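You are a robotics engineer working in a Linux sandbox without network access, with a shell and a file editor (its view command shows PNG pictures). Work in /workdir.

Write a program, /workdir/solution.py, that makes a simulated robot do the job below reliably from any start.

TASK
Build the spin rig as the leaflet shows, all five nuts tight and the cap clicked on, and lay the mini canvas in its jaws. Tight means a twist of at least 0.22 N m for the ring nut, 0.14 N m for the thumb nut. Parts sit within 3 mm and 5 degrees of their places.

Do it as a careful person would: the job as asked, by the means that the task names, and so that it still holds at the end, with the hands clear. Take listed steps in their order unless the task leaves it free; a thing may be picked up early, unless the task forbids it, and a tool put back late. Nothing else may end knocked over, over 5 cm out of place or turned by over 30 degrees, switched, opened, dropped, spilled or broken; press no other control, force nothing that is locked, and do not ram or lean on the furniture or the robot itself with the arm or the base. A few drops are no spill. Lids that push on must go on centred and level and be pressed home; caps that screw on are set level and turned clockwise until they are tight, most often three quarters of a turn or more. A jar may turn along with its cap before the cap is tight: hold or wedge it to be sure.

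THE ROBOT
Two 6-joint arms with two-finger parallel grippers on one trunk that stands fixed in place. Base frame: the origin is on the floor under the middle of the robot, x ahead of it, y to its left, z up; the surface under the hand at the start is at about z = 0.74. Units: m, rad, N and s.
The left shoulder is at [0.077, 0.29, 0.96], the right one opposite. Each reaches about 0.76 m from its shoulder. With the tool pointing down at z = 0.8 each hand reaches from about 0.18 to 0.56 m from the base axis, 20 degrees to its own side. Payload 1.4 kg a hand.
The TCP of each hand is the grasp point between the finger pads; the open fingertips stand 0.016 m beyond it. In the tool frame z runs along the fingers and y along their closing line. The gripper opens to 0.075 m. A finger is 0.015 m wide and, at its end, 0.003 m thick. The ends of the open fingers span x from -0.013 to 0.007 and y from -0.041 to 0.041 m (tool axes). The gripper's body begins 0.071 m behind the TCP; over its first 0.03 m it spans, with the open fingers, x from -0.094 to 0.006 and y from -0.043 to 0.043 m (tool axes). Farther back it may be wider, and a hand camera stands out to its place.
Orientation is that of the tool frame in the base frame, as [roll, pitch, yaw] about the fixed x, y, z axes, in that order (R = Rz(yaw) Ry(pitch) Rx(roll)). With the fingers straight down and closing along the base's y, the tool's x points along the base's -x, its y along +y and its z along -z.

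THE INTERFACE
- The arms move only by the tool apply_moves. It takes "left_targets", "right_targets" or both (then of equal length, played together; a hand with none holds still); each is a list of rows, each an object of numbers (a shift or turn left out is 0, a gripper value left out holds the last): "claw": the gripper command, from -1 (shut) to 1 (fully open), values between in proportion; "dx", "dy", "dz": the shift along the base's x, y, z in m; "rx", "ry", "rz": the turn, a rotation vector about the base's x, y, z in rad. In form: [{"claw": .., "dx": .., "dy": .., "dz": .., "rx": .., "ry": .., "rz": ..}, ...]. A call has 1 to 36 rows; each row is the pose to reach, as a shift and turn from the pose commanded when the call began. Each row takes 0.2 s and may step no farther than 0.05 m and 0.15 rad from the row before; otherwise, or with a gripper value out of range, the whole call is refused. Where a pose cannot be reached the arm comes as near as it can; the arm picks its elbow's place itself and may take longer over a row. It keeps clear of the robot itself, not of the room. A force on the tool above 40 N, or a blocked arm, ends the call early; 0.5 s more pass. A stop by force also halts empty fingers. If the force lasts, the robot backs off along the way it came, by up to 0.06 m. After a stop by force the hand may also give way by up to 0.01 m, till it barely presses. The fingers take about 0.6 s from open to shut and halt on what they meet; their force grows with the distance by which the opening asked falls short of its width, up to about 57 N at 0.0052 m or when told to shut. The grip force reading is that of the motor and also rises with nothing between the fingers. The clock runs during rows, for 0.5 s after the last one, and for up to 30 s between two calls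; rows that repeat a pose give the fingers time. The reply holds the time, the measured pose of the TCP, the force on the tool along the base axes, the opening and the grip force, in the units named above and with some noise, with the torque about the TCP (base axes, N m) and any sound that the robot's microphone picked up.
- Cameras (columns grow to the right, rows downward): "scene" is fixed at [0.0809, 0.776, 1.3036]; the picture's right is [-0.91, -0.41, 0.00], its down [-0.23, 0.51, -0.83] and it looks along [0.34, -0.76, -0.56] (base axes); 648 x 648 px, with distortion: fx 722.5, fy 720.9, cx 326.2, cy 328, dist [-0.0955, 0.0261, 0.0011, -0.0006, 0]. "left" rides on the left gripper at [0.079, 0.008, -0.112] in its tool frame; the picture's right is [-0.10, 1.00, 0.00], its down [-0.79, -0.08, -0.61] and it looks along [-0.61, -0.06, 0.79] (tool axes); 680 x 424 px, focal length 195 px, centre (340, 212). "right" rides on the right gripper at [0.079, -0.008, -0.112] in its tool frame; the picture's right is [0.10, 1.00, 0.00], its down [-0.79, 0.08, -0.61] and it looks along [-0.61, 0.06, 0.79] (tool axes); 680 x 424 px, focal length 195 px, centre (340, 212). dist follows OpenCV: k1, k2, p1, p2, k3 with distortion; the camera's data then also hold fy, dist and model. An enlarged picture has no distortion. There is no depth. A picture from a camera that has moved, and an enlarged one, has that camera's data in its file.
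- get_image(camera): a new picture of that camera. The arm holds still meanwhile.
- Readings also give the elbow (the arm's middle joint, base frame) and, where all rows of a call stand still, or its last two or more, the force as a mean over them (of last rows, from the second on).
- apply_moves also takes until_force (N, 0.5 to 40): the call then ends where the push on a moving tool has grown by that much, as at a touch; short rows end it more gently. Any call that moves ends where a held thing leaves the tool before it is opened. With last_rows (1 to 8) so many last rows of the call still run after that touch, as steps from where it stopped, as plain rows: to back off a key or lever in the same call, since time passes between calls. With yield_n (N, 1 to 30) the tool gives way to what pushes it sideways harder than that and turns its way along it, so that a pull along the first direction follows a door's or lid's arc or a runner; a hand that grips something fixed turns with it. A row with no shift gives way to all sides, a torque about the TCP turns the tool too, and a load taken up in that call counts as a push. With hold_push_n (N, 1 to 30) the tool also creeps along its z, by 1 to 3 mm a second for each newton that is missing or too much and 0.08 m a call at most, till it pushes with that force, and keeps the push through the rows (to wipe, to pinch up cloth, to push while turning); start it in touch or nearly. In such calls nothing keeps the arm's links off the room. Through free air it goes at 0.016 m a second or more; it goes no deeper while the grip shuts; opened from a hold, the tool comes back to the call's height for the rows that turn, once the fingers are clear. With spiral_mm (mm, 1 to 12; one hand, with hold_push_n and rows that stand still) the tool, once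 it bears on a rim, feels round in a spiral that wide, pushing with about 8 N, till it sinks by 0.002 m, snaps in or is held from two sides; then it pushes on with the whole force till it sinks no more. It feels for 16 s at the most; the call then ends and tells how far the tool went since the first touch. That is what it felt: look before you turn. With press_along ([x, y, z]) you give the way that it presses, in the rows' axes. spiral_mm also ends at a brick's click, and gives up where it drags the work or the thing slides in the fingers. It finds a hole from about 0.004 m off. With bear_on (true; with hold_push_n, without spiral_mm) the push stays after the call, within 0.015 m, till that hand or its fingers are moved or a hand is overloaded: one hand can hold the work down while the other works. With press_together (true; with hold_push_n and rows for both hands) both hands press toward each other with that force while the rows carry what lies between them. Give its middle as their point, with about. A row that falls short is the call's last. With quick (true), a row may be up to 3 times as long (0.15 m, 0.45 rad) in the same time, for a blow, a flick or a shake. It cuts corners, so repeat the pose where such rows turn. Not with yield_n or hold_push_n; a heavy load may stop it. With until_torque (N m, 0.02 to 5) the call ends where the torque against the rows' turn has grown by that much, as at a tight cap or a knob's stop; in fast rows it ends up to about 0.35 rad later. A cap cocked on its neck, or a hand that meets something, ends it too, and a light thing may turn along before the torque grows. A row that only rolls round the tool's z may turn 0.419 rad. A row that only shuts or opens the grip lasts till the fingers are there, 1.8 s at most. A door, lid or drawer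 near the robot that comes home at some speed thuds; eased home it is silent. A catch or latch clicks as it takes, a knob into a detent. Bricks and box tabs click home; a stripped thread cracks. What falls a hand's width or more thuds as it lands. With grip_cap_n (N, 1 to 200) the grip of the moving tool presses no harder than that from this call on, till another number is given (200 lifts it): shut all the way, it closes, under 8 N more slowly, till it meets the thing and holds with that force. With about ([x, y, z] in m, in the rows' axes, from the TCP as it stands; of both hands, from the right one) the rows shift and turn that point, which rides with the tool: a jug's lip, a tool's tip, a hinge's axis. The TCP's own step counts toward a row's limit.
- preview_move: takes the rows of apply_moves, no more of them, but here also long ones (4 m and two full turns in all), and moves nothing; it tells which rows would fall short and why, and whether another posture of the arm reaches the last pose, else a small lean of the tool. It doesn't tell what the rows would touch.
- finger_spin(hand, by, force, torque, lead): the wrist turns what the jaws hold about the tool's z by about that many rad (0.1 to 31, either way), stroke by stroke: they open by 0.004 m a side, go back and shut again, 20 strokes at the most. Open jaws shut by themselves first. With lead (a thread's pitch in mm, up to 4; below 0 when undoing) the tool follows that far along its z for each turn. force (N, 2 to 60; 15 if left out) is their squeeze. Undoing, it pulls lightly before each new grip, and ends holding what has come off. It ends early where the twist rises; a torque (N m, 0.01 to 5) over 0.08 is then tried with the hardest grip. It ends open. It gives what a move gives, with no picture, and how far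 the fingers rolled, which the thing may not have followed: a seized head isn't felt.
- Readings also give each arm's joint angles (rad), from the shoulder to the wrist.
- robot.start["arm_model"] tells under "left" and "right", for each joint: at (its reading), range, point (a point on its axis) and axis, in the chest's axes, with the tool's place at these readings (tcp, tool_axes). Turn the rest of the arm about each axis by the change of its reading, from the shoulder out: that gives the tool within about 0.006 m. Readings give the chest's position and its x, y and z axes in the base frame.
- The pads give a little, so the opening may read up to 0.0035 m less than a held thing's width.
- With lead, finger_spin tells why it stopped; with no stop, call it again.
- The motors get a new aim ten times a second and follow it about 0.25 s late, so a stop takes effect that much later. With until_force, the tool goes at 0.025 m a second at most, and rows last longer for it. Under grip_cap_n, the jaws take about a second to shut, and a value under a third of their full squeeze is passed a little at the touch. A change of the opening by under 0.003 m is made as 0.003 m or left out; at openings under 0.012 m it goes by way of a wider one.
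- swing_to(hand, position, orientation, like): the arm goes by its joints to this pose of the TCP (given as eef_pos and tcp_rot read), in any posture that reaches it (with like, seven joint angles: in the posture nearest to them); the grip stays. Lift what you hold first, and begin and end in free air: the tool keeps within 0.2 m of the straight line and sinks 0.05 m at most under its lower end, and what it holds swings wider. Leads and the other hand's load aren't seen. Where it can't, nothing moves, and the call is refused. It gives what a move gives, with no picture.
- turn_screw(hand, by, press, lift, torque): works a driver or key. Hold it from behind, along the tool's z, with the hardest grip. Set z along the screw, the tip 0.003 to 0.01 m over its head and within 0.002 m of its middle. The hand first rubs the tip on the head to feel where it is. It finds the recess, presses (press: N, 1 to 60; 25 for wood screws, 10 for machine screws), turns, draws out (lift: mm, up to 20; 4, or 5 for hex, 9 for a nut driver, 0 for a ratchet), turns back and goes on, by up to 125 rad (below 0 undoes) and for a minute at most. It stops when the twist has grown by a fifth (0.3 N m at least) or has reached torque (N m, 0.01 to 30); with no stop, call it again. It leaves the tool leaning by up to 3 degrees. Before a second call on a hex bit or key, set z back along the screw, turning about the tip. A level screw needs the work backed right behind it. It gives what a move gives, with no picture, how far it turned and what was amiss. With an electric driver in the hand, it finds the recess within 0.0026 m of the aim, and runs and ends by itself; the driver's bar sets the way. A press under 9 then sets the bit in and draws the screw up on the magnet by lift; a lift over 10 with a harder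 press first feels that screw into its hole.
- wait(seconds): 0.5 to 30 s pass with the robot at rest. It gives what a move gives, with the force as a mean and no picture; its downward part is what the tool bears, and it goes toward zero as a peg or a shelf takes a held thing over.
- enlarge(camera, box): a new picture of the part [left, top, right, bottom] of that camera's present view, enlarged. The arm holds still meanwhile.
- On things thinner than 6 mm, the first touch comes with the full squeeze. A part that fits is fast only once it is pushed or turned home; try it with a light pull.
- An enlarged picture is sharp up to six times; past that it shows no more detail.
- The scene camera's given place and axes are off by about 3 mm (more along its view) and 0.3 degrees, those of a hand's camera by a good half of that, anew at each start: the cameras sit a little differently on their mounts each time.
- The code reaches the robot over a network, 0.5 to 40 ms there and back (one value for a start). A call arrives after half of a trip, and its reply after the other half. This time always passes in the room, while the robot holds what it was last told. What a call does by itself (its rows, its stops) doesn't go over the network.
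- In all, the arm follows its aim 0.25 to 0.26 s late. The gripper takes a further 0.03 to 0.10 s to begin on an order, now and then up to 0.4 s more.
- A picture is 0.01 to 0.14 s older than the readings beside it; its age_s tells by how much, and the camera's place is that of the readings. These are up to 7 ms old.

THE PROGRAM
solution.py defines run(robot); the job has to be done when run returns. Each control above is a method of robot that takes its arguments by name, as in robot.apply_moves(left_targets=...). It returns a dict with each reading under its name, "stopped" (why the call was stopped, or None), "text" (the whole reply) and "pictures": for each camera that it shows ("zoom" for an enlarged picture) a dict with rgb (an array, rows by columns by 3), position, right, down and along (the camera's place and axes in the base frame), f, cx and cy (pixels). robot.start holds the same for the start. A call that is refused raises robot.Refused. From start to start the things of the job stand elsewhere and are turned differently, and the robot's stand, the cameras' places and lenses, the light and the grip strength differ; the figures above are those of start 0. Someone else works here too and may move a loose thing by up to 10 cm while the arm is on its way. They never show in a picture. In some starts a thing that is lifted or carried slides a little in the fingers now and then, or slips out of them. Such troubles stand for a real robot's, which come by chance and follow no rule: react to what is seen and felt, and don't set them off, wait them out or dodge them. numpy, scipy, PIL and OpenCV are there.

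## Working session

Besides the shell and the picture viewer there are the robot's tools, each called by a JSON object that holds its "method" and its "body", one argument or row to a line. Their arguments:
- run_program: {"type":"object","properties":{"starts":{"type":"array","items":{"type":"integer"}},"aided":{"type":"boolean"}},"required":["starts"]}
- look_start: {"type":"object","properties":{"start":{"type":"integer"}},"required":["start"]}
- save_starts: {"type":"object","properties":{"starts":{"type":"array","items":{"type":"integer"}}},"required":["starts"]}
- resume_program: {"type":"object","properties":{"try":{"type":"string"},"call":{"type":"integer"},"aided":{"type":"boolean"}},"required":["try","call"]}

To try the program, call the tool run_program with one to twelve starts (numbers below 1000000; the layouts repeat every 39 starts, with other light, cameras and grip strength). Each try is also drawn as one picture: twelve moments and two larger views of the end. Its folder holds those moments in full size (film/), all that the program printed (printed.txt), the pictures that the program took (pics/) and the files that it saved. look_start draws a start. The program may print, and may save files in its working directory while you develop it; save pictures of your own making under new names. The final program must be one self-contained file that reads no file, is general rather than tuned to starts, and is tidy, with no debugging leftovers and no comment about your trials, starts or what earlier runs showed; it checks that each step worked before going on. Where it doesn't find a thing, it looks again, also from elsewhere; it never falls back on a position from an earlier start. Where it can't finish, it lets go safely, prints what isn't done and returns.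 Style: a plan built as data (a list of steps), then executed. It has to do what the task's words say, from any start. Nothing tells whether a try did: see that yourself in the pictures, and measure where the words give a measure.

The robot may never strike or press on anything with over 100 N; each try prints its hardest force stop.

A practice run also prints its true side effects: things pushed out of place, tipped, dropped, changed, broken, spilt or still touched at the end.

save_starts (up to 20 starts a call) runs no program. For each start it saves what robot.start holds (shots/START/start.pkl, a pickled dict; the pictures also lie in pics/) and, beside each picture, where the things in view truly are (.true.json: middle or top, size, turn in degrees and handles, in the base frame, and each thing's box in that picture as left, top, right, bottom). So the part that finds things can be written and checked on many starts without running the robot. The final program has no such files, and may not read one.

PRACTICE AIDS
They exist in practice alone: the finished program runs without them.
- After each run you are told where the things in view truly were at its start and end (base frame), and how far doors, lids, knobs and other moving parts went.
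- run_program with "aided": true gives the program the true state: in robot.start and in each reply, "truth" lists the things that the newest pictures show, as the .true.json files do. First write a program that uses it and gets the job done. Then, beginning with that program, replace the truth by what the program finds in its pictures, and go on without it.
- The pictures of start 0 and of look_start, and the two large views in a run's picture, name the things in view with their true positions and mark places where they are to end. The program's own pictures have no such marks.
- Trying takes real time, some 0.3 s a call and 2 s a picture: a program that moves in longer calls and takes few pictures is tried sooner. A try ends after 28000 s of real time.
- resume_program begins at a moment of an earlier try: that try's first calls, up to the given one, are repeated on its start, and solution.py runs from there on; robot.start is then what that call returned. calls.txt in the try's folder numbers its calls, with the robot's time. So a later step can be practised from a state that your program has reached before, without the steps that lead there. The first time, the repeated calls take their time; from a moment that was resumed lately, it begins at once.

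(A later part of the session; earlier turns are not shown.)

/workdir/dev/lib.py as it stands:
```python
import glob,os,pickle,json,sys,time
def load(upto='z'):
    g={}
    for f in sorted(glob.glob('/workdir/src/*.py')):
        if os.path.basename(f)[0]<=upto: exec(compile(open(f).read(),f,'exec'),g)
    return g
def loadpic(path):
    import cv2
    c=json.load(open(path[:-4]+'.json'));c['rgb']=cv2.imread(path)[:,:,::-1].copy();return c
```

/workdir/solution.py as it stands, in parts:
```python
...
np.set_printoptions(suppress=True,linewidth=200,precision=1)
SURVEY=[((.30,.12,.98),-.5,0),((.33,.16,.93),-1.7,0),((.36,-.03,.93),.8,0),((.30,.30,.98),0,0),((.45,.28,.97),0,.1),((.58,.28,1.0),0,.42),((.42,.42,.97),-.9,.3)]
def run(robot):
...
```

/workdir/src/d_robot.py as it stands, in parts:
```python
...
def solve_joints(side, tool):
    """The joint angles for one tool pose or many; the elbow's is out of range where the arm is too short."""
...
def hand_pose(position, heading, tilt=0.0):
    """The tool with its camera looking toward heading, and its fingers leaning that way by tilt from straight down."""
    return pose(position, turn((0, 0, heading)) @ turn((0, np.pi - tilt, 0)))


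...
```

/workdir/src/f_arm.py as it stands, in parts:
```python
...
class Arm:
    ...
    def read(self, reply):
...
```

{"method": "run_program", "body": {
  "starts": [0,1,6,9]
}}

```text
start 0: the program crashed; ended at 28 s after 29 calls; force stops 0; side effects: none; picture: runs/013_start0/film.png
truly, at the start (base frame, m): round rig base middle [0.348, 0.043, 0.786], turned -86.0 degrees; bearing washer middle [0.2, -0.21, 0.754], turned 88.0 degrees; bearing washer middle [0.182, -0.314, 0.754], turned 91.0 degrees; ball cage middle [0.198, -0.262, 0.755], turned 88.0 degrees; splash sleeve middle [0.475, -0.167, 0.757], turned -113.0 degrees; bronze bush middle [0.322, -0.219, 0.759], turned -28.0 degrees; rig hub middle [0.364, -0.298, 0.76], turned -64.0 degrees; lower cross bar middle [0.298, 0.187, 0.753], turned -5.0 degrees; upper cross bar middle [0.357, 0.268, 0.753], turned 5.0 degrees; wide clamp washer middle [0.194, -0.368, 0.754], turned 88.0 degrees; canvas jaw middle [0.354, -0.099, 0.76], turned -158.0 degrees; canvas jaw middle [0.198, -0.091, 0.76], turned -177.0 degrees; canvas jaw middle [0.498, -0.043, 0.76], turned -104.0 degrees; canvas jaw middle [0.327, -0.42, 0.76], turned 8.0 degrees; mini canvas middle [0.57, 0.267, 0.795], turned -110.0 degrees; ring nut middle [0.478, -0.4, 0.746], turned 48.0 degrees
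truly, at the end (base frame, m): round rig base middle [0.348, 0.043, 0.786], turned -86.0 degrees; bearing washer middle [0.2, -0.21, 0.754], turned 88.0 degrees; bearing washer middle [0.182, -0.314, 0.754], turned 91.0 degrees; ball cage middle [0.198, -0.262, 0.755], turned 88.0 degrees; splash sleeve middle [0.475, -0.167, 0.757], turned -113.0 degrees; bronze bush middle [0.322, -0.219, 0.759], turned -28.0 degrees; rig hub middle [0.364, -0.298, 0.76], turned -64.0 degrees; lower cross bar middle [0.298, 0.187, 0.753], turned -5.0 degrees; upper cross bar middle [0.357, 0.268, 0.753], turned 5.0 degrees; wide clamp washer middle [0.194, -0.368, 0.754], turned 88.0 degrees; canvas jaw middle [0.354, -0.099, 0.76], turned -158.0 degrees; canvas jaw middle [0.198, -0.091, 0.76], turned -177.0 degrees; canvas jaw middle [0.498, -0.043, 0.76], turned -104.0 degrees; canvas jaw middle [0.327, -0.42, 0.76], turned 8.0 degrees; mini canvas middle [0.57, 0.267, 0.795], turned -110.0 degrees; ring nut middle [0.478, -0.4, 0.746], turned 48.0 degrees
Traceback (most recent call last):
  File "solution.py", line 19, in run
    go(a,hand_pose((x,y*k,z),h*k,t))
    ~~^^^^^^^^^^^^^^^^^^^^^^^^^^^^^^
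  File "solution.py", line 9, in go
    q=a.joints_for(T);assert a.leeway(q)>.03,q
                             ^^^^^^^^^^^^^^^
AssertionError: [-0.   1.   0.2  1.5 -0.  -0. ]

start 1: the program crashed; ended at 25 s after 29 calls; force stops 0; side effects: none; picture: runs/013_start1/film.png
truly, at the start (base frame, m): round rig base middle [0.328, 0.177, 0.786], turned 98.0 degrees; bearing washer middle [0.278, -0.048, 0.754], turned 111.0 degrees; bearing washer middle [0.316, -0.143, 0.754], turned 112.0 degrees; ball cage middle [0.297, -0.097, 0.755], turned 105.0 degrees; splash sleeve middle [0.538, -0.116, 0.757], turned -134.0 degrees; bronze bush middle [0.573, -0.175, 0.759], turned 167.0 degrees; rig hub middle [0.399, -0.119, 0.76], turned 37.0 degrees; lower cross bar middle [0.277, 0.338, 0.753], turned -152.0 degrees; upper cross bar middle [0.243, 0.446, 0.753], turned 15.0 degrees; wide clamp washer middle [0.327, -0.198, 0.754], turned 105.0 degrees; canvas jaw middle [0.533, 0.097, 0.76], turned 116.0 degrees; canvas jaw middle [0.343, 0.028, 0.76], turned 32.0 degrees; canvas jaw middle [0.526, 0.008, 0.76], turned -160.0 degrees; canvas jaw middle [0.433, 0.026, 0.76], turned 149.0 degrees; mini canvas middle [0.496, 0.558, 0.795], turned -75.0 degrees; ring nut middle [0.483, 0.211, 0.746], turned -67.0 degrees
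truly, at the end (base frame, m): round rig base middle [0.328, 0.177, 0.786], turned 98.0 degrees; bearing washer middle [0.278, -0.048, 0.754], turned 111.0 degrees; bearing washer middle [0.316, -0.143, 0.754], turned 112.0 degrees; ball cage middle [0.297, -0.097, 0.755], turned 105.0 degrees; splash sleeve middle [0.538, -0.116, 0.757], turned -134.0 degrees; bronze bush middle [0.573, -0.175, 0.759], turned 167.0 degrees; rig hub middle [0.399, -0.119, 0.76], turned 37.0 degrees; lower cross bar middle [0.277, 0.338, 0.753], turned -152.0 degrees; upper cross bar middle [0.243, 0.446, 0.753], turned 15.0 degrees; wide clamp washer middle [0.327, -0.198, 0.754], turned 105.0 degrees; canvas jaw middle [0.533, 0.097, 0.76], turned 116.0 degrees; canvas jaw middle [0.343, 0.028, 0.76], turned 32.0 degrees; canvas jaw middle [0.526, 0.008, 0.76], turned -160.0 degrees; canvas jaw middle [0.433, 0.026, 0.76], turned 149.0 degrees; mini canvas middle [0.496, 0.558, 0.795], turned -75.0 degrees; ring nut middle [0.483, 0.211, 0.746], turned -67.0 degrees
Traceback (most recent call last):
  File "solution.py", line 19, in run
    go(a,hand_pose((x,y*k,z),h*k,t))
    ~~^^^^^^^^^^^^^^^^^^^^^^^^^^^^^^
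  File "solution.py", line 9, in go
    q=a.joints_for(T);assert a.leeway(q)>.03,q
                             ^^^^^^^^^^^^^^^
AssertionError: [-0.   1.   0.2  1.5 -0.  -0. ]

start 6: the program crashed; ended at 29 s after 29 calls; force stops 0; side effects: none; picture: runs/013_start6/film.png
truly, at the start (base frame, m): round rig base middle [0.288, 0.151, 0.786], turned -165.0 degrees; bearing washer middle [0.236, -0.055, 0.753], turned 108.0 degrees; bearing washer middle [0.253, -0.164, 0.754], turned 99.0 degrees; ball cage middle [0.239, -0.109, 0.754], turned 101.0 degrees; splash sleeve middle [0.347, 0.014, 0.757], turned -102.0 degrees; bronze bush middle [0.407, 0.143, 0.759], turned -108.0 degrees; rig hub middle [0.35, -0.094, 0.76], turned 118.0 degrees; lower cross bar middle [0.246, 0.341, 0.753], turned 9.0 degrees; upper cross bar middle [0.281, 0.402, 0.753], turned -170.0 degrees; wide clamp washer middle [0.275, -0.217, 0.754], turned 101.0 degrees; canvas jaw middle [0.478, 0.255, 0.76], turned 138.0 degrees; canvas jaw middle [0.525, -0.063, 0.76], turned 9.0 degrees; canvas jaw middle [0.438, -0.012, 0.76], turned 69.0 degrees; canvas jaw middle [0.555, -0.189, 0.76], turned 20.0 degrees; mini canvas middle [0.479, 0.518, 0.795], turned -42.0 degrees; ring nut middle [0.438, -0.085, 0.746], turned -54.0 degrees
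truly, at the end (base frame, m): round rig base middle [0.288, 0.151, 0.786], turned -165.0 degrees; bearing washer middle [0.253, -0.164, 0.754], turned 99.0 degrees; ball cage middle [0.239, -0.109, 0.754], turned 101.0 degrees; splash sleeve middle [0.347, 0.014, 0.757], turned -102.0 degrees; bronze bush middle [0.407, 0.143, 0.759], turned -108.0 degrees; rig hub middle [0.35, -0.094, 0.76], turned 118.0 degrees; lower cross bar middle [0.246, 0.341, 0.753], turned 9.0 degrees; upper cross bar middle [0.281, 0.402, 0.753], turned -170.0 degrees; wide clamp washer middle [0.275, -0.217, 0.754], turned 101.0 degrees; canvas jaw middle [0.478, 0.255, 0.76], turned 138.0 degrees; canvas jaw middle [0.525, -0.063, 0.76], turned 9.0 degrees; canvas jaw middle [0.438, -0.012, 0.76], turned 69.0 degrees; canvas jaw middle [0.555, -0.189, 0.76], turned 20.0 degrees; mini canvas middle [0.479, 0.518, 0.795], turned -42.0 degrees; ring nut middle [0.438, -0.085, 0.746], turned -54.0 degrees; spindle cap middle [0.402, -0.212, 0.745], turned 72.0 degrees
Traceback (most recent call last):
  File "solution.py", line 19, in run
    go(a,hand_pose((x,y*k,z),h*k,t))
    ~~^^^^^^^^^^^^^^^^^^^^^^^^^^^^^^
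  File "solution.py", line 9, in go
    q=a.joints_for(T);assert a.leeway(q)>.03,q
                             ^^^^^^^^^^^^^^^
AssertionError: [-0.   1.   0.2  1.5 -0.  -0. ]

start 9: the program crashed; ended at 28 s after 29 calls; force stops 0; side effects: none; picture: runs/013_start9/film.png
truly, at the start (base frame, m): round rig base middle [0.392, -0.085, 0.786], turned -15.0 degrees; bearing washer middle [0.249, -0.238, 0.753], turned 82.0 degrees; bearing washer middle [0.225, -0.351, 0.754], turned 77.0 degrees; ball cage middle [0.239, -0.305, 0.754], turned 83.0 degrees; splash sleeve middle [0.422, -0.263, 0.757], turned 92.0 degrees; bronze bush middle [0.299, -0.328, 0.759], turned 144.0 degrees; rig hub middle [0.38, -0.354, 0.76], turned -102.0 degrees; lower cross bar middle [0.409, 0.11, 0.753], turned -17.0 degrees; upper cross bar middle [0.433, 0.195, 0.753], turned -25.0 degrees; wide clamp washer middle [0.213, -0.402, 0.754], turned 77.0 degrees; canvas jaw middle [0.515, -0.314, 0.76], turned 139.0 degrees; canvas jaw middle [0.554, -0.439, 0.76], turned -72.0 degrees; canvas jaw middle [0.538, -0.203, 0.76], turned -61.0 degrees; canvas jaw middle [0.445, -0.455, 0.76], turned 72.0 degrees; mini canvas middle [0.758, 0.14, 0.795], turned -74.0 degrees; ring nut middle [0.347, -0.231, 0.746], turned 124.0 degrees
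truly, at the end (base frame, m): round rig base middle [0.392, -0.085, 0.786], turned -15.0 degrees; bearing washer middle [0.249, -0.238, 0.753], turned 82.0 degrees; bearing washer middle [0.225, -0.351, 0.754], turned 77.0 degrees; ball cage middle [0.239, -0.305, 0.754], turned 83.0 degrees; splash sleeve middle [0.422, -0.263, 0.757], turned 92.0 degrees; bronze bush middle [0.299, -0.328, 0.759], turned 144.0 degrees; rig hub middle [0.38, -0.354, 0.76], turned -102.0 degrees; lower cross bar middle [0.409, 0.11, 0.753], turned -17.0 degrees; upper cross bar middle [0.433, 0.195, 0.753], turned -25.0 degrees; wide clamp washer middle [0.213, -0.402, 0.754], turned 77.0 degrees; canvas jaw middle [0.515, -0.314, 0.76], turned 139.0 degrees; canvas jaw middle [0.554, -0.439, 0.76], turned -72.0 degrees; canvas jaw middle [0.538, -0.203, 0.76], turned -61.0 degrees; canvas jaw middle [0.445, -0.455, 0.76], turned 72.0 degrees; mini canvas middle [0.758, 0.14, 0.795], turned -74.0 degrees; ring nut middle [0.347, -0.231, 0.746], turned 124.0 degrees
Traceback (most recent call last):
  File "solution.py", line 19, in run
    go(a,hand_pose((x,y*k,z),h*k,t))
    ~~^^^^^^^^^^^^^^^^^^^^^^^^^^^^^^
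  File "solution.py", line 9, in go
    q=a.joints_for(T);assert a.leeway(q)>.03,q
                             ^^^^^^^^^^^^^^^
AssertionError: [-0.   1.   0.2  1.5 -0.  -0. ]
```

```bash
cd /workdir; sed -i 's/((.58,.28,1.0),0,.42)/((.56,.28,1.0),0,.5)/' solution.py; python - <<'EOF'
exec(open('solution.py').read())
np.set_printoptions(precision=2)
for p,h,t in SURVEY: print(solve_joints('left',hand_pose(p,h,t)))
EOF
```

```text
[-0.63  0.27  1.51  1.36 -0.   -0.13]
[-0.61  0.21  1.8   1.14  0.    1.09]
[-0.73  0.72  1.05  1.38 -0.   -1.53]
[ 0.    0.04  1.78  1.32 -0.    0.  ]
[-0.05  0.56  1.14  1.35 -0.   -0.05]
[-0.04  0.65  0.92  1.08 -0.02 -0.04]
[0.34 0.38 1.39 1.27 0.28 1.23]
```

{"method": "run_program", "body": {
  "starts": [0,1,6,9,11,14]
}}

```text
start 0: the program ran to its end; ended at 68 s after 78 calls; force stops 0; side effects: none; picture: runs/014_start0/film.png
truly, at the start (base frame, m): round rig base middle [0.348, 0.043, 0.786], turned -86.0 degrees; bearing washer middle [0.2, -0.21, 0.754], turned 88.0 degrees; bearing washer middle [0.182, -0.314, 0.754], turned 91.0 degrees; ball cage middle [0.198, -0.262, 0.755], turned 88.0 degrees; splash sleeve middle [0.475, -0.167, 0.757], turned -113.0 degrees; bronze bush middle [0.322, -0.219, 0.759], turned -28.0 degrees; rig hub middle [0.364, -0.298, 0.76], turned -64.0 degrees; lower cross bar middle [0.298, 0.187, 0.753], turned -5.0 degrees; upper cross bar middle [0.357, 0.268, 0.753], turned 5.0 degrees; wide clamp washer middle [0.194, -0.368, 0.754], turned 88.0 degrees; canvas jaw middle [0.354, -0.099, 0.76], turned -158.0 degrees; canvas jaw middle [0.198, -0.091, 0.76], turned -177.0 degrees; canvas jaw middle [0.498, -0.043, 0.76], turned -104.0 degrees; canvas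 jaw middle [0.327, -0.42, 0.76], turned 8.0 degrees; mini canvas middle [0.57, 0.267, 0.795], turned -110.0 degrees; ring nut middle [0.478, -0.4, 0.746], turned 48.0 degrees
truly, at the end (base frame, m): round rig base middle [0.348, 0.043, 0.786], turned -86.0 degrees; bearing washer middle [0.2, -0.21, 0.754], turned 88.0 degrees; bearing washer middle [0.182, -0.314, 0.754], turned 91.0 degrees; ball cage middle [0.198, -0.262, 0.755], turned 88.0 degrees; splash sleeve middle [0.475, -0.167, 0.757], turned -113.0 degrees; bronze bush middle [0.322, -0.219, 0.759], turned -28.0 degrees; rig hub middle [0.364, -0.298, 0.76], turned -64.0 degrees; lower cross bar middle [0.298, 0.187, 0.753], turned -5.0 degrees; upper cross bar middle [0.357, 0.268, 0.753], turned 5.0 degrees; wide clamp washer middle [0.194, -0.368, 0.754], turned 88.0 degrees; canvas jaw middle [0.354, -0.099, 0.76], turned -158.0 degrees; canvas jaw middle [0.198, -0.091, 0.76], turned -177.0 degrees; canvas jaw middle [0.498, -0.043, 0.76], turned -104.0 degrees; canvas jaw middle [0.327, -0.42, 0.76], turned 8.0 degrees; mini canvas middle [0.57, 0.267, 0.795], turned -110.0 degrees; ring nut middle [0.478, -0.4, 0.746], turned 48.0 degrees
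[[  7.3  20.7  11.6  12.6   8.8  12.7]
 [ -7.5 -18.2 -17.1 -14.8  -9.8 -12. ]]
[[  4.8  18.8  13.3  11.6   6.8  10.4]
 [ -5.3 -21.1 -14.8 -14.9  -7.4 -11.1]]
8981 9063

start 1: the program ran to its end; ended at 64 s after 78 calls; force stops 0; side effects: none; picture: runs/014_start1/film.png
truly, at the start (base frame, m): round rig base middle [0.328, 0.177, 0.786], turned 98.0 degrees; bearing washer middle [0.278, -0.048, 0.754], turned 111.0 degrees; bearing washer middle [0.316, -0.143, 0.754], turned 112.0 degrees; ball cage middle [0.297, -0.097, 0.755], turned 105.0 degrees; splash sleeve middle [0.538, -0.116, 0.757], turned -134.0 degrees; bronze bush middle [0.573, -0.175, 0.759], turned 167.0 degrees; rig hub middle [0.399, -0.119, 0.76], turned 37.0 degrees; lower cross bar middle [0.277, 0.338, 0.753], turned -152.0 degrees; upper cross bar middle [0.243, 0.446, 0.753], turned 15.0 degrees; wide clamp washer middle [0.327, -0.198, 0.754], turned 105.0 degrees; canvas jaw middle [0.533, 0.097, 0.76], turned 116.0 degrees; canvas jaw middle [0.343, 0.028, 0.76], turned 32.0 degrees; canvas jaw middle [0.526, 0.008, 0.76], turned -160.0 degrees; canvas jaw middle [0.433, 0.026, 0.76], turned 149.0 degrees; mini canvas middle [0.496, 0.558, 0.795], turned -75.0 degrees; ring nut middle [0.483, 0.211, 0.746], turned -67.0 degrees
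truly, at the end (base frame, m): round rig base middle [0.328, 0.177, 0.786], turned 98.0 degrees; bearing washer middle [0.278, -0.048, 0.754], turned 111.0 degrees; bearing washer middle [0.316, -0.143, 0.754], turned 112.0 degrees; ball cage middle [0.297, -0.097, 0.755], turned 105.0 degrees; splash sleeve middle [0.538, -0.116, 0.757], turned -134.0 degrees; bronze bush middle [0.573, -0.175, 0.759], turned 167.0 degrees; rig hub middle [0.399, -0.119, 0.76], turned 37.0 degrees; lower cross bar middle [0.277, 0.338, 0.753], turned -152.0 degrees; upper cross bar middle [0.243, 0.446, 0.753], turned 15.0 degrees; wide clamp washer middle [0.327, -0.198, 0.754], turned 105.0 degrees; canvas jaw middle [0.533, 0.097, 0.76], turned 116.0 degrees; canvas jaw middle [0.343, 0.028, 0.76], turned 32.0 degrees; canvas jaw middle [0.526, 0.008, 0.76], turned -160.0 degrees; canvas jaw middle [0.433, 0.026, 0.76], turned 149.0 degrees; mini canvas middle [0.496, 0.558, 0.795], turned -75.0 degrees; ring nut middle [0.483, 0.211, 0.746], turned -67.0 degrees
[[  6.9  18.1  13.2  10.3   9.4  13.5]
 [ -7.3 -20.4 -14.5 -13.6  -9.6 -12.6]]
[[  5.5  18.2  14.1   6.1  10.   10.4]
 [ -5.2 -22.2 -12.  -11.3  -8.9  -9.6]]
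8968 9047

start 6: the program ran to its end; ended at 69 s after 78 calls; force stops 0; side effects: none; picture: runs/014_start6/film.png
truly, at the start (base frame, m): round rig base middle [0.288, 0.151, 0.786], turned -165.0 degrees; bearing washer middle [0.236, -0.055, 0.753], turned 108.0 degrees; bearing washer middle [0.253, -0.164, 0.754], turned 99.0 degrees; ball cage middle [0.239, -0.109, 0.754], turned 101.0 degrees; splash sleeve middle [0.347, 0.014, 0.757], turned -102.0 degrees; bronze bush middle [0.407, 0.143, 0.759], turned -108.0 degrees; rig hub middle [0.35, -0.094, 0.76], turned 118.0 degrees; lower cross bar middle [0.246, 0.341, 0.753], turned 9.0 degrees; upper cross bar middle [0.281, 0.402, 0.753], turned -170.0 degrees; wide clamp washer middle [0.275, -0.217, 0.754], turned 101.0 degrees; canvas jaw middle [0.478, 0.255, 0.76], turned 138.0 degrees; canvas jaw middle [0.525, -0.063, 0.76], turned 9.0 degrees; canvas jaw middle [0.438, -0.012, 0.76], turned 69.0 degrees; canvas jaw middle [0.555, -0.189, 0.76], turned 20.0 degrees; mini canvas middle [0.479, 0.518, 0.795], turned -42.0 degrees; ring nut middle [0.438, -0.085, 0.746], turned -54.0 degrees
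truly, at the end (base frame, m): round rig base middle [0.288, 0.151, 0.786], turned -165.0 degrees; bearing washer middle [0.236, -0.055, 0.753], turned 108.0 degrees; bearing washer middle [0.253, -0.164, 0.754], turned 99.0 degrees; ball cage middle [0.239, -0.109, 0.754], turned 101.0 degrees; splash sleeve middle [0.347, 0.014, 0.757], turned -102.0 degrees; bronze bush middle [0.407, 0.143, 0.759], turned -108.0 degrees; rig hub middle [0.35, -0.094, 0.76], turned 118.0 degrees; lower cross bar middle [0.246, 0.341, 0.753], turned 9.0 degrees; upper cross bar middle [0.281, 0.402, 0.753], turned -170.0 degrees; wide clamp washer middle [0.275, -0.217, 0.754], turned 101.0 degrees; canvas jaw middle [0.478, 0.255, 0.76], turned 138.0 degrees; canvas jaw middle [0.525, -0.063, 0.76], turned 9.0 degrees; canvas jaw middle [0.438, -0.012, 0.76], turned 69.0 degrees; canvas jaw middle [0.555, -0.189, 0.76], turned 20.0 degrees; mini canvas middle [0.479, 0.518, 0.795], turned -42.0 degrees; ring nut middle [0.438, -0.085, 0.746], turned -54.0 degrees
[[  5.5  16.6  12.3   8.4   8.5  10.6]
 [ -6.6 -19.8 -10.3 -15.3 -10.  -11.5]]
[[  5.3  22.6  10.6   9.3   7.6  10.8]
 [ -5.6 -18.7 -19.1  -8.9  -8.8 -12.8]]
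8969 9049

start 9: the program ran to its end; ended at 69 s after 78 calls; force stops 0; side effects: none; picture: runs/014_start9/film.png
truly, at the start (base frame, m): round rig base middle [0.392, -0.085, 0.786], turned -15.0 degrees; bearing washer middle [0.249, -0.238, 0.753], turned 82.0 degrees; bearing washer middle [0.225, -0.351, 0.754], turned 77.0 degrees; ball cage middle [0.239, -0.305, 0.754], turned 83.0 degrees; splash sleeve middle [0.422, -0.263, 0.757], turned 92.0 degrees; bronze bush middle [0.299, -0.328, 0.759], turned 144.0 degrees; rig hub middle [0.38, -0.354, 0.76], turned -102.0 degrees; lower cross bar middle [0.409, 0.11, 0.753], turned -17.0 degrees; upper cross bar middle [0.433, 0.195, 0.753], turned -25.0 degrees; wide clamp washer middle [0.213, -0.402, 0.754], turned 77.0 degrees; canvas jaw middle [0.515, -0.314, 0.76], turned 139.0 degrees; canvas jaw middle [0.554, -0.439, 0.76], turned -72.0 degrees; canvas jaw middle [0.538, -0.203, 0.76], turned -61.0 degrees; canvas jaw middle [0.445, -0.455, 0.76], turned 72.0 degrees; mini canvas middle [0.758, 0.14, 0.795], turned -74.0 degrees; ring nut middle [0.347, -0.231, 0.746], turned 124.0 degrees
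truly, at the end (base frame, m): round rig base middle [0.392, -0.085, 0.786], turned -15.0 degrees; bearing washer middle [0.249, -0.238, 0.753], turned 82.0 degrees; bearing washer middle [0.225, -0.351, 0.754], turned 77.0 degrees; ball cage middle [0.239, -0.305, 0.754], turned 83.0 degrees; splash sleeve middle [0.422, -0.263, 0.757], turned 92.0 degrees; bronze bush middle [0.299, -0.328, 0.759], turned 144.0 degrees; rig hub middle [0.38, -0.354, 0.76], turned -102.0 degrees; lower cross bar middle [0.409, 0.11, 0.753], turned -17.0 degrees; upper cross bar middle [0.433, 0.195, 0.753], turned -25.0 degrees; wide clamp washer middle [0.213, -0.402, 0.754], turned 77.0 degrees; canvas jaw middle [0.515, -0.314, 0.76], turned 139.0 degrees; canvas jaw middle [0.554, -0.439, 0.76], turned -72.0 degrees; canvas jaw middle [0.538, -0.203, 0.76], turned -61.0 degrees; canvas jaw middle [0.445, -0.455, 0.76], turned 72.0 degrees; mini canvas middle [0.758, 0.14, 0.795], turned -74.0 degrees; ring nut middle [0.347, -0.231, 0.746], turned 124.0 degrees
[[  5.7  21.7  11.6  11.8   8.4   7.8]
 [ -7.4 -21.9 -18.7 -11.   -7.4 -11. ]]
[[  6.2  20.4  11.7   8.8   7.9  12.2]
 [ -6.  -20.1 -16.3 -10.7  -6.4 -11.7]]
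8969 9048

start 11: the program ran to its end; ended at 65 s after 78 calls; force stops 0; side effects: none; picture: runs/014_start11/film.png
truly, at the start (base frame, m): round rig base middle [0.427, 0.133, 0.786], turned 108.0 degrees; bearing washer middle [0.32, -0.133, 0.754], turned 100.0 degrees; bearing washer middle [0.338, -0.23, 0.754], turned 100.0 degrees; ball cage middle [0.341, -0.182, 0.755], turned 98.0 degrees; splash sleeve middle [0.505, -0.291, 0.757], turned -79.0 degrees; bronze bush middle [0.556, -0.157, 0.759], turned -91.0 degrees; rig hub middle [0.42, -0.024, 0.76], turned -147.0 degrees; lower cross bar middle [0.366, 0.264, 0.753], turned 9.0 degrees; upper cross bar middle [0.357, 0.337, 0.753], turned 20.0 degrees; wide clamp washer middle [0.356, -0.287, 0.754], turned 98.0 degrees; canvas jaw middle [0.567, 0.027, 0.76], turned -175.0 degrees; canvas jaw middle [0.555, -0.051, 0.76], turned -176.0 degrees; canvas jaw middle [0.486, -0.219, 0.76], turned 139.0 degrees; canvas jaw middle [0.63, -0.139, 0.76], turned -58.0 degrees; mini canvas middle [0.573, 0.433, 0.795], turned -81.0 degrees; ring nut middle [0.762, -0.247, 0.746], turned -98.0 degrees
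truly, at the end (base frame, m): round rig base middle [0.427, 0.133, 0.786], turned 108.0 degrees; bearing washer middle [0.32, -0.133, 0.754], turned 100.0 degrees; bearing washer middle [0.338, -0.23, 0.754], turned 100.0 degrees; ball cage middle [0.341, -0.182, 0.755], turned 98.0 degrees; splash sleeve middle [0.505, -0.291, 0.757], turned -79.0 degrees; bronze bush middle [0.556, -0.157, 0.759], turned -91.0 degrees; rig hub middle [0.42, -0.024, 0.76], turned -147.0 degrees; lower cross bar middle [0.366, 0.264, 0.753], turned 9.0 degrees; upper cross bar middle [0.357, 0.337, 0.753], turned 20.0 degrees; wide clamp washer middle [0.356, -0.287, 0.754], turned 98.0 degrees; canvas jaw middle [0.567, 0.027, 0.76], turned -175.0 degrees; canvas jaw middle [0.555, -0.051, 0.76], turned -176.0 degrees; canvas jaw middle [0.486, -0.219, 0.76], turned 139.0 degrees; canvas jaw middle [0.63, -0.139, 0.76], turned -58.0 degrees; mini canvas middle [0.573, 0.433, 0.795], turned -81.0 degrees; ring nut middle [0.762, -0.247, 0.746], turned -98.0 degrees
[[  4.5  16.5  13.1   7.9   6.6   6.7]
 [ -7.6 -19.5 -11.7 -14.3  -8.5 -11.2]]
[[  4.5  19.1  11.1   9.8   9.7  10.1]
 [ -3.  -18.2 -15.4 -16.8  -7.9  -9.6]]
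8982 9059

start 14: the program ran to its end; ended at 69 s after 78 calls; force stops 0; side effects: none; picture: runs/014_start14/film.png
truly, at the start (base frame, m): round rig base middle [0.479, 0.044, 0.786], turned 75.0 degrees; bearing washer middle [0.292, -0.089, 0.754], turned 64.0 degrees; bearing washer middle [0.26, -0.187, 0.754], turned 76.0 degrees; ball cage middle [0.273, -0.139, 0.755], turned 74.0 degrees; splash sleeve middle [0.587, -0.293, 0.757], turned 1.0 degrees; bronze bush middle [0.29, 0.013, 0.759], turned -140.0 degrees; rig hub middle [0.42, -0.233, 0.76], turned -118.0 degrees; lower cross bar middle [0.554, 0.253, 0.753], turned 162.0 degrees; upper cross bar middle [0.485, 0.333, 0.753], turned -14.0 degrees; wide clamp washer middle [0.247, -0.239, 0.754], turned 76.0 degrees; canvas jaw middle [0.46, -0.15, 0.76], turned 49.0 degrees; canvas jaw middle [0.574, -0.047, 0.76], turned 85.0 degrees; canvas jaw middle [0.666, -0.33, 0.76], turned -14.0 degrees; canvas jaw middle [0.439, -0.066, 0.76], turned 166.0 degrees; mini canvas middle [0.747, 0.323, 0.795], turned -104.0 degrees; ring nut middle [0.365, -0.3, 0.746], turned 160.0 degrees
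truly, at the end (base frame, m): round rig base middle [0.479, 0.044, 0.786], turned 75.0 degrees; bearing washer middle [0.292, -0.089, 0.754], turned 64.0 degrees; bearing washer middle [0.26, -0.187, 0.754], turned 76.0 degrees; ball cage middle [0.273, -0.139, 0.755], turned 74.0 degrees; splash sleeve middle [0.587, -0.293, 0.757], turned 1.0 degrees; bronze bush middle [0.29, 0.013, 0.759], turned -140.0 degrees; rig hub middle [0.42, -0.233, 0.76], turned -118.0 degrees; lower cross bar middle [0.554, 0.253, 0.753], turned 162.0 degrees; upper cross bar middle [0.485, 0.333, 0.753], turned -14.0 degrees; wide clamp washer middle [0.247, -0.239, 0.754], turned 76.0 degrees; canvas jaw middle [0.46, -0.15, 0.76], turned 49.0 degrees; canvas jaw middle [0.574, -0.047, 0.76], turned 85.0 degrees; canvas jaw middle [0.666, -0.33, 0.76], turned -14.0 degrees; canvas jaw middle [0.439, -0.066, 0.76], turned 166.0 degrees; mini canvas middle [0.747, 0.323, 0.795], turned -104.0 degrees; ring nut middle [0.365, -0.3, 0.746], turned 160.0 degrees
[[  6.3  15.2  15.2   7.    7.8   8.5]
 [ -4.2 -21.3  -9.1 -15.2 -10.4  -7.3]]
[[  6.7  20.3  15.1   8.7   7.1   9.3]
 [ -6.3 -23.3 -13.5 -16.3  -8.6 -11.5]]
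8968 9051
```

```bash
cd /workdir; tail -n 3 runs/014_*/printed.txt | grep -v '^ *\['
```

```text
==> runs/014_start0/printed.txt <==
8981 9063

==> runs/014_start1/printed.txt <==
8968 9047

==> runs/014_start11/printed.txt <==
8982 9059

==> runs/014_start14/printed.txt <==
8968 9051

==> runs/014_start6/printed.txt <==
8969 9049

==> runs/014_start9/printed.txt <==
8969 9048
```

```bash
cd /workdir
python - <<'EOF'
import pickle,cv2,numpy as np
log=pickle.load(open('runs/014_start9/log.pkl','rb'))
w=[l['views'][0][0][:,:,::-1] for l in log if len(l['views'])>1]
t=[v[0][:,:,::-1] for v in log[11]['views'][1:]]
cv2.imwrite('out/a.png',np.vstack([np.hstack([w[0],w[1],w[2]]),np.hstack([w[3],w[4],w[5]]),np.hstack([w[10],w[12],w[13]]),np.hstack(t)]))
EOF
```

```text
(no output)
```

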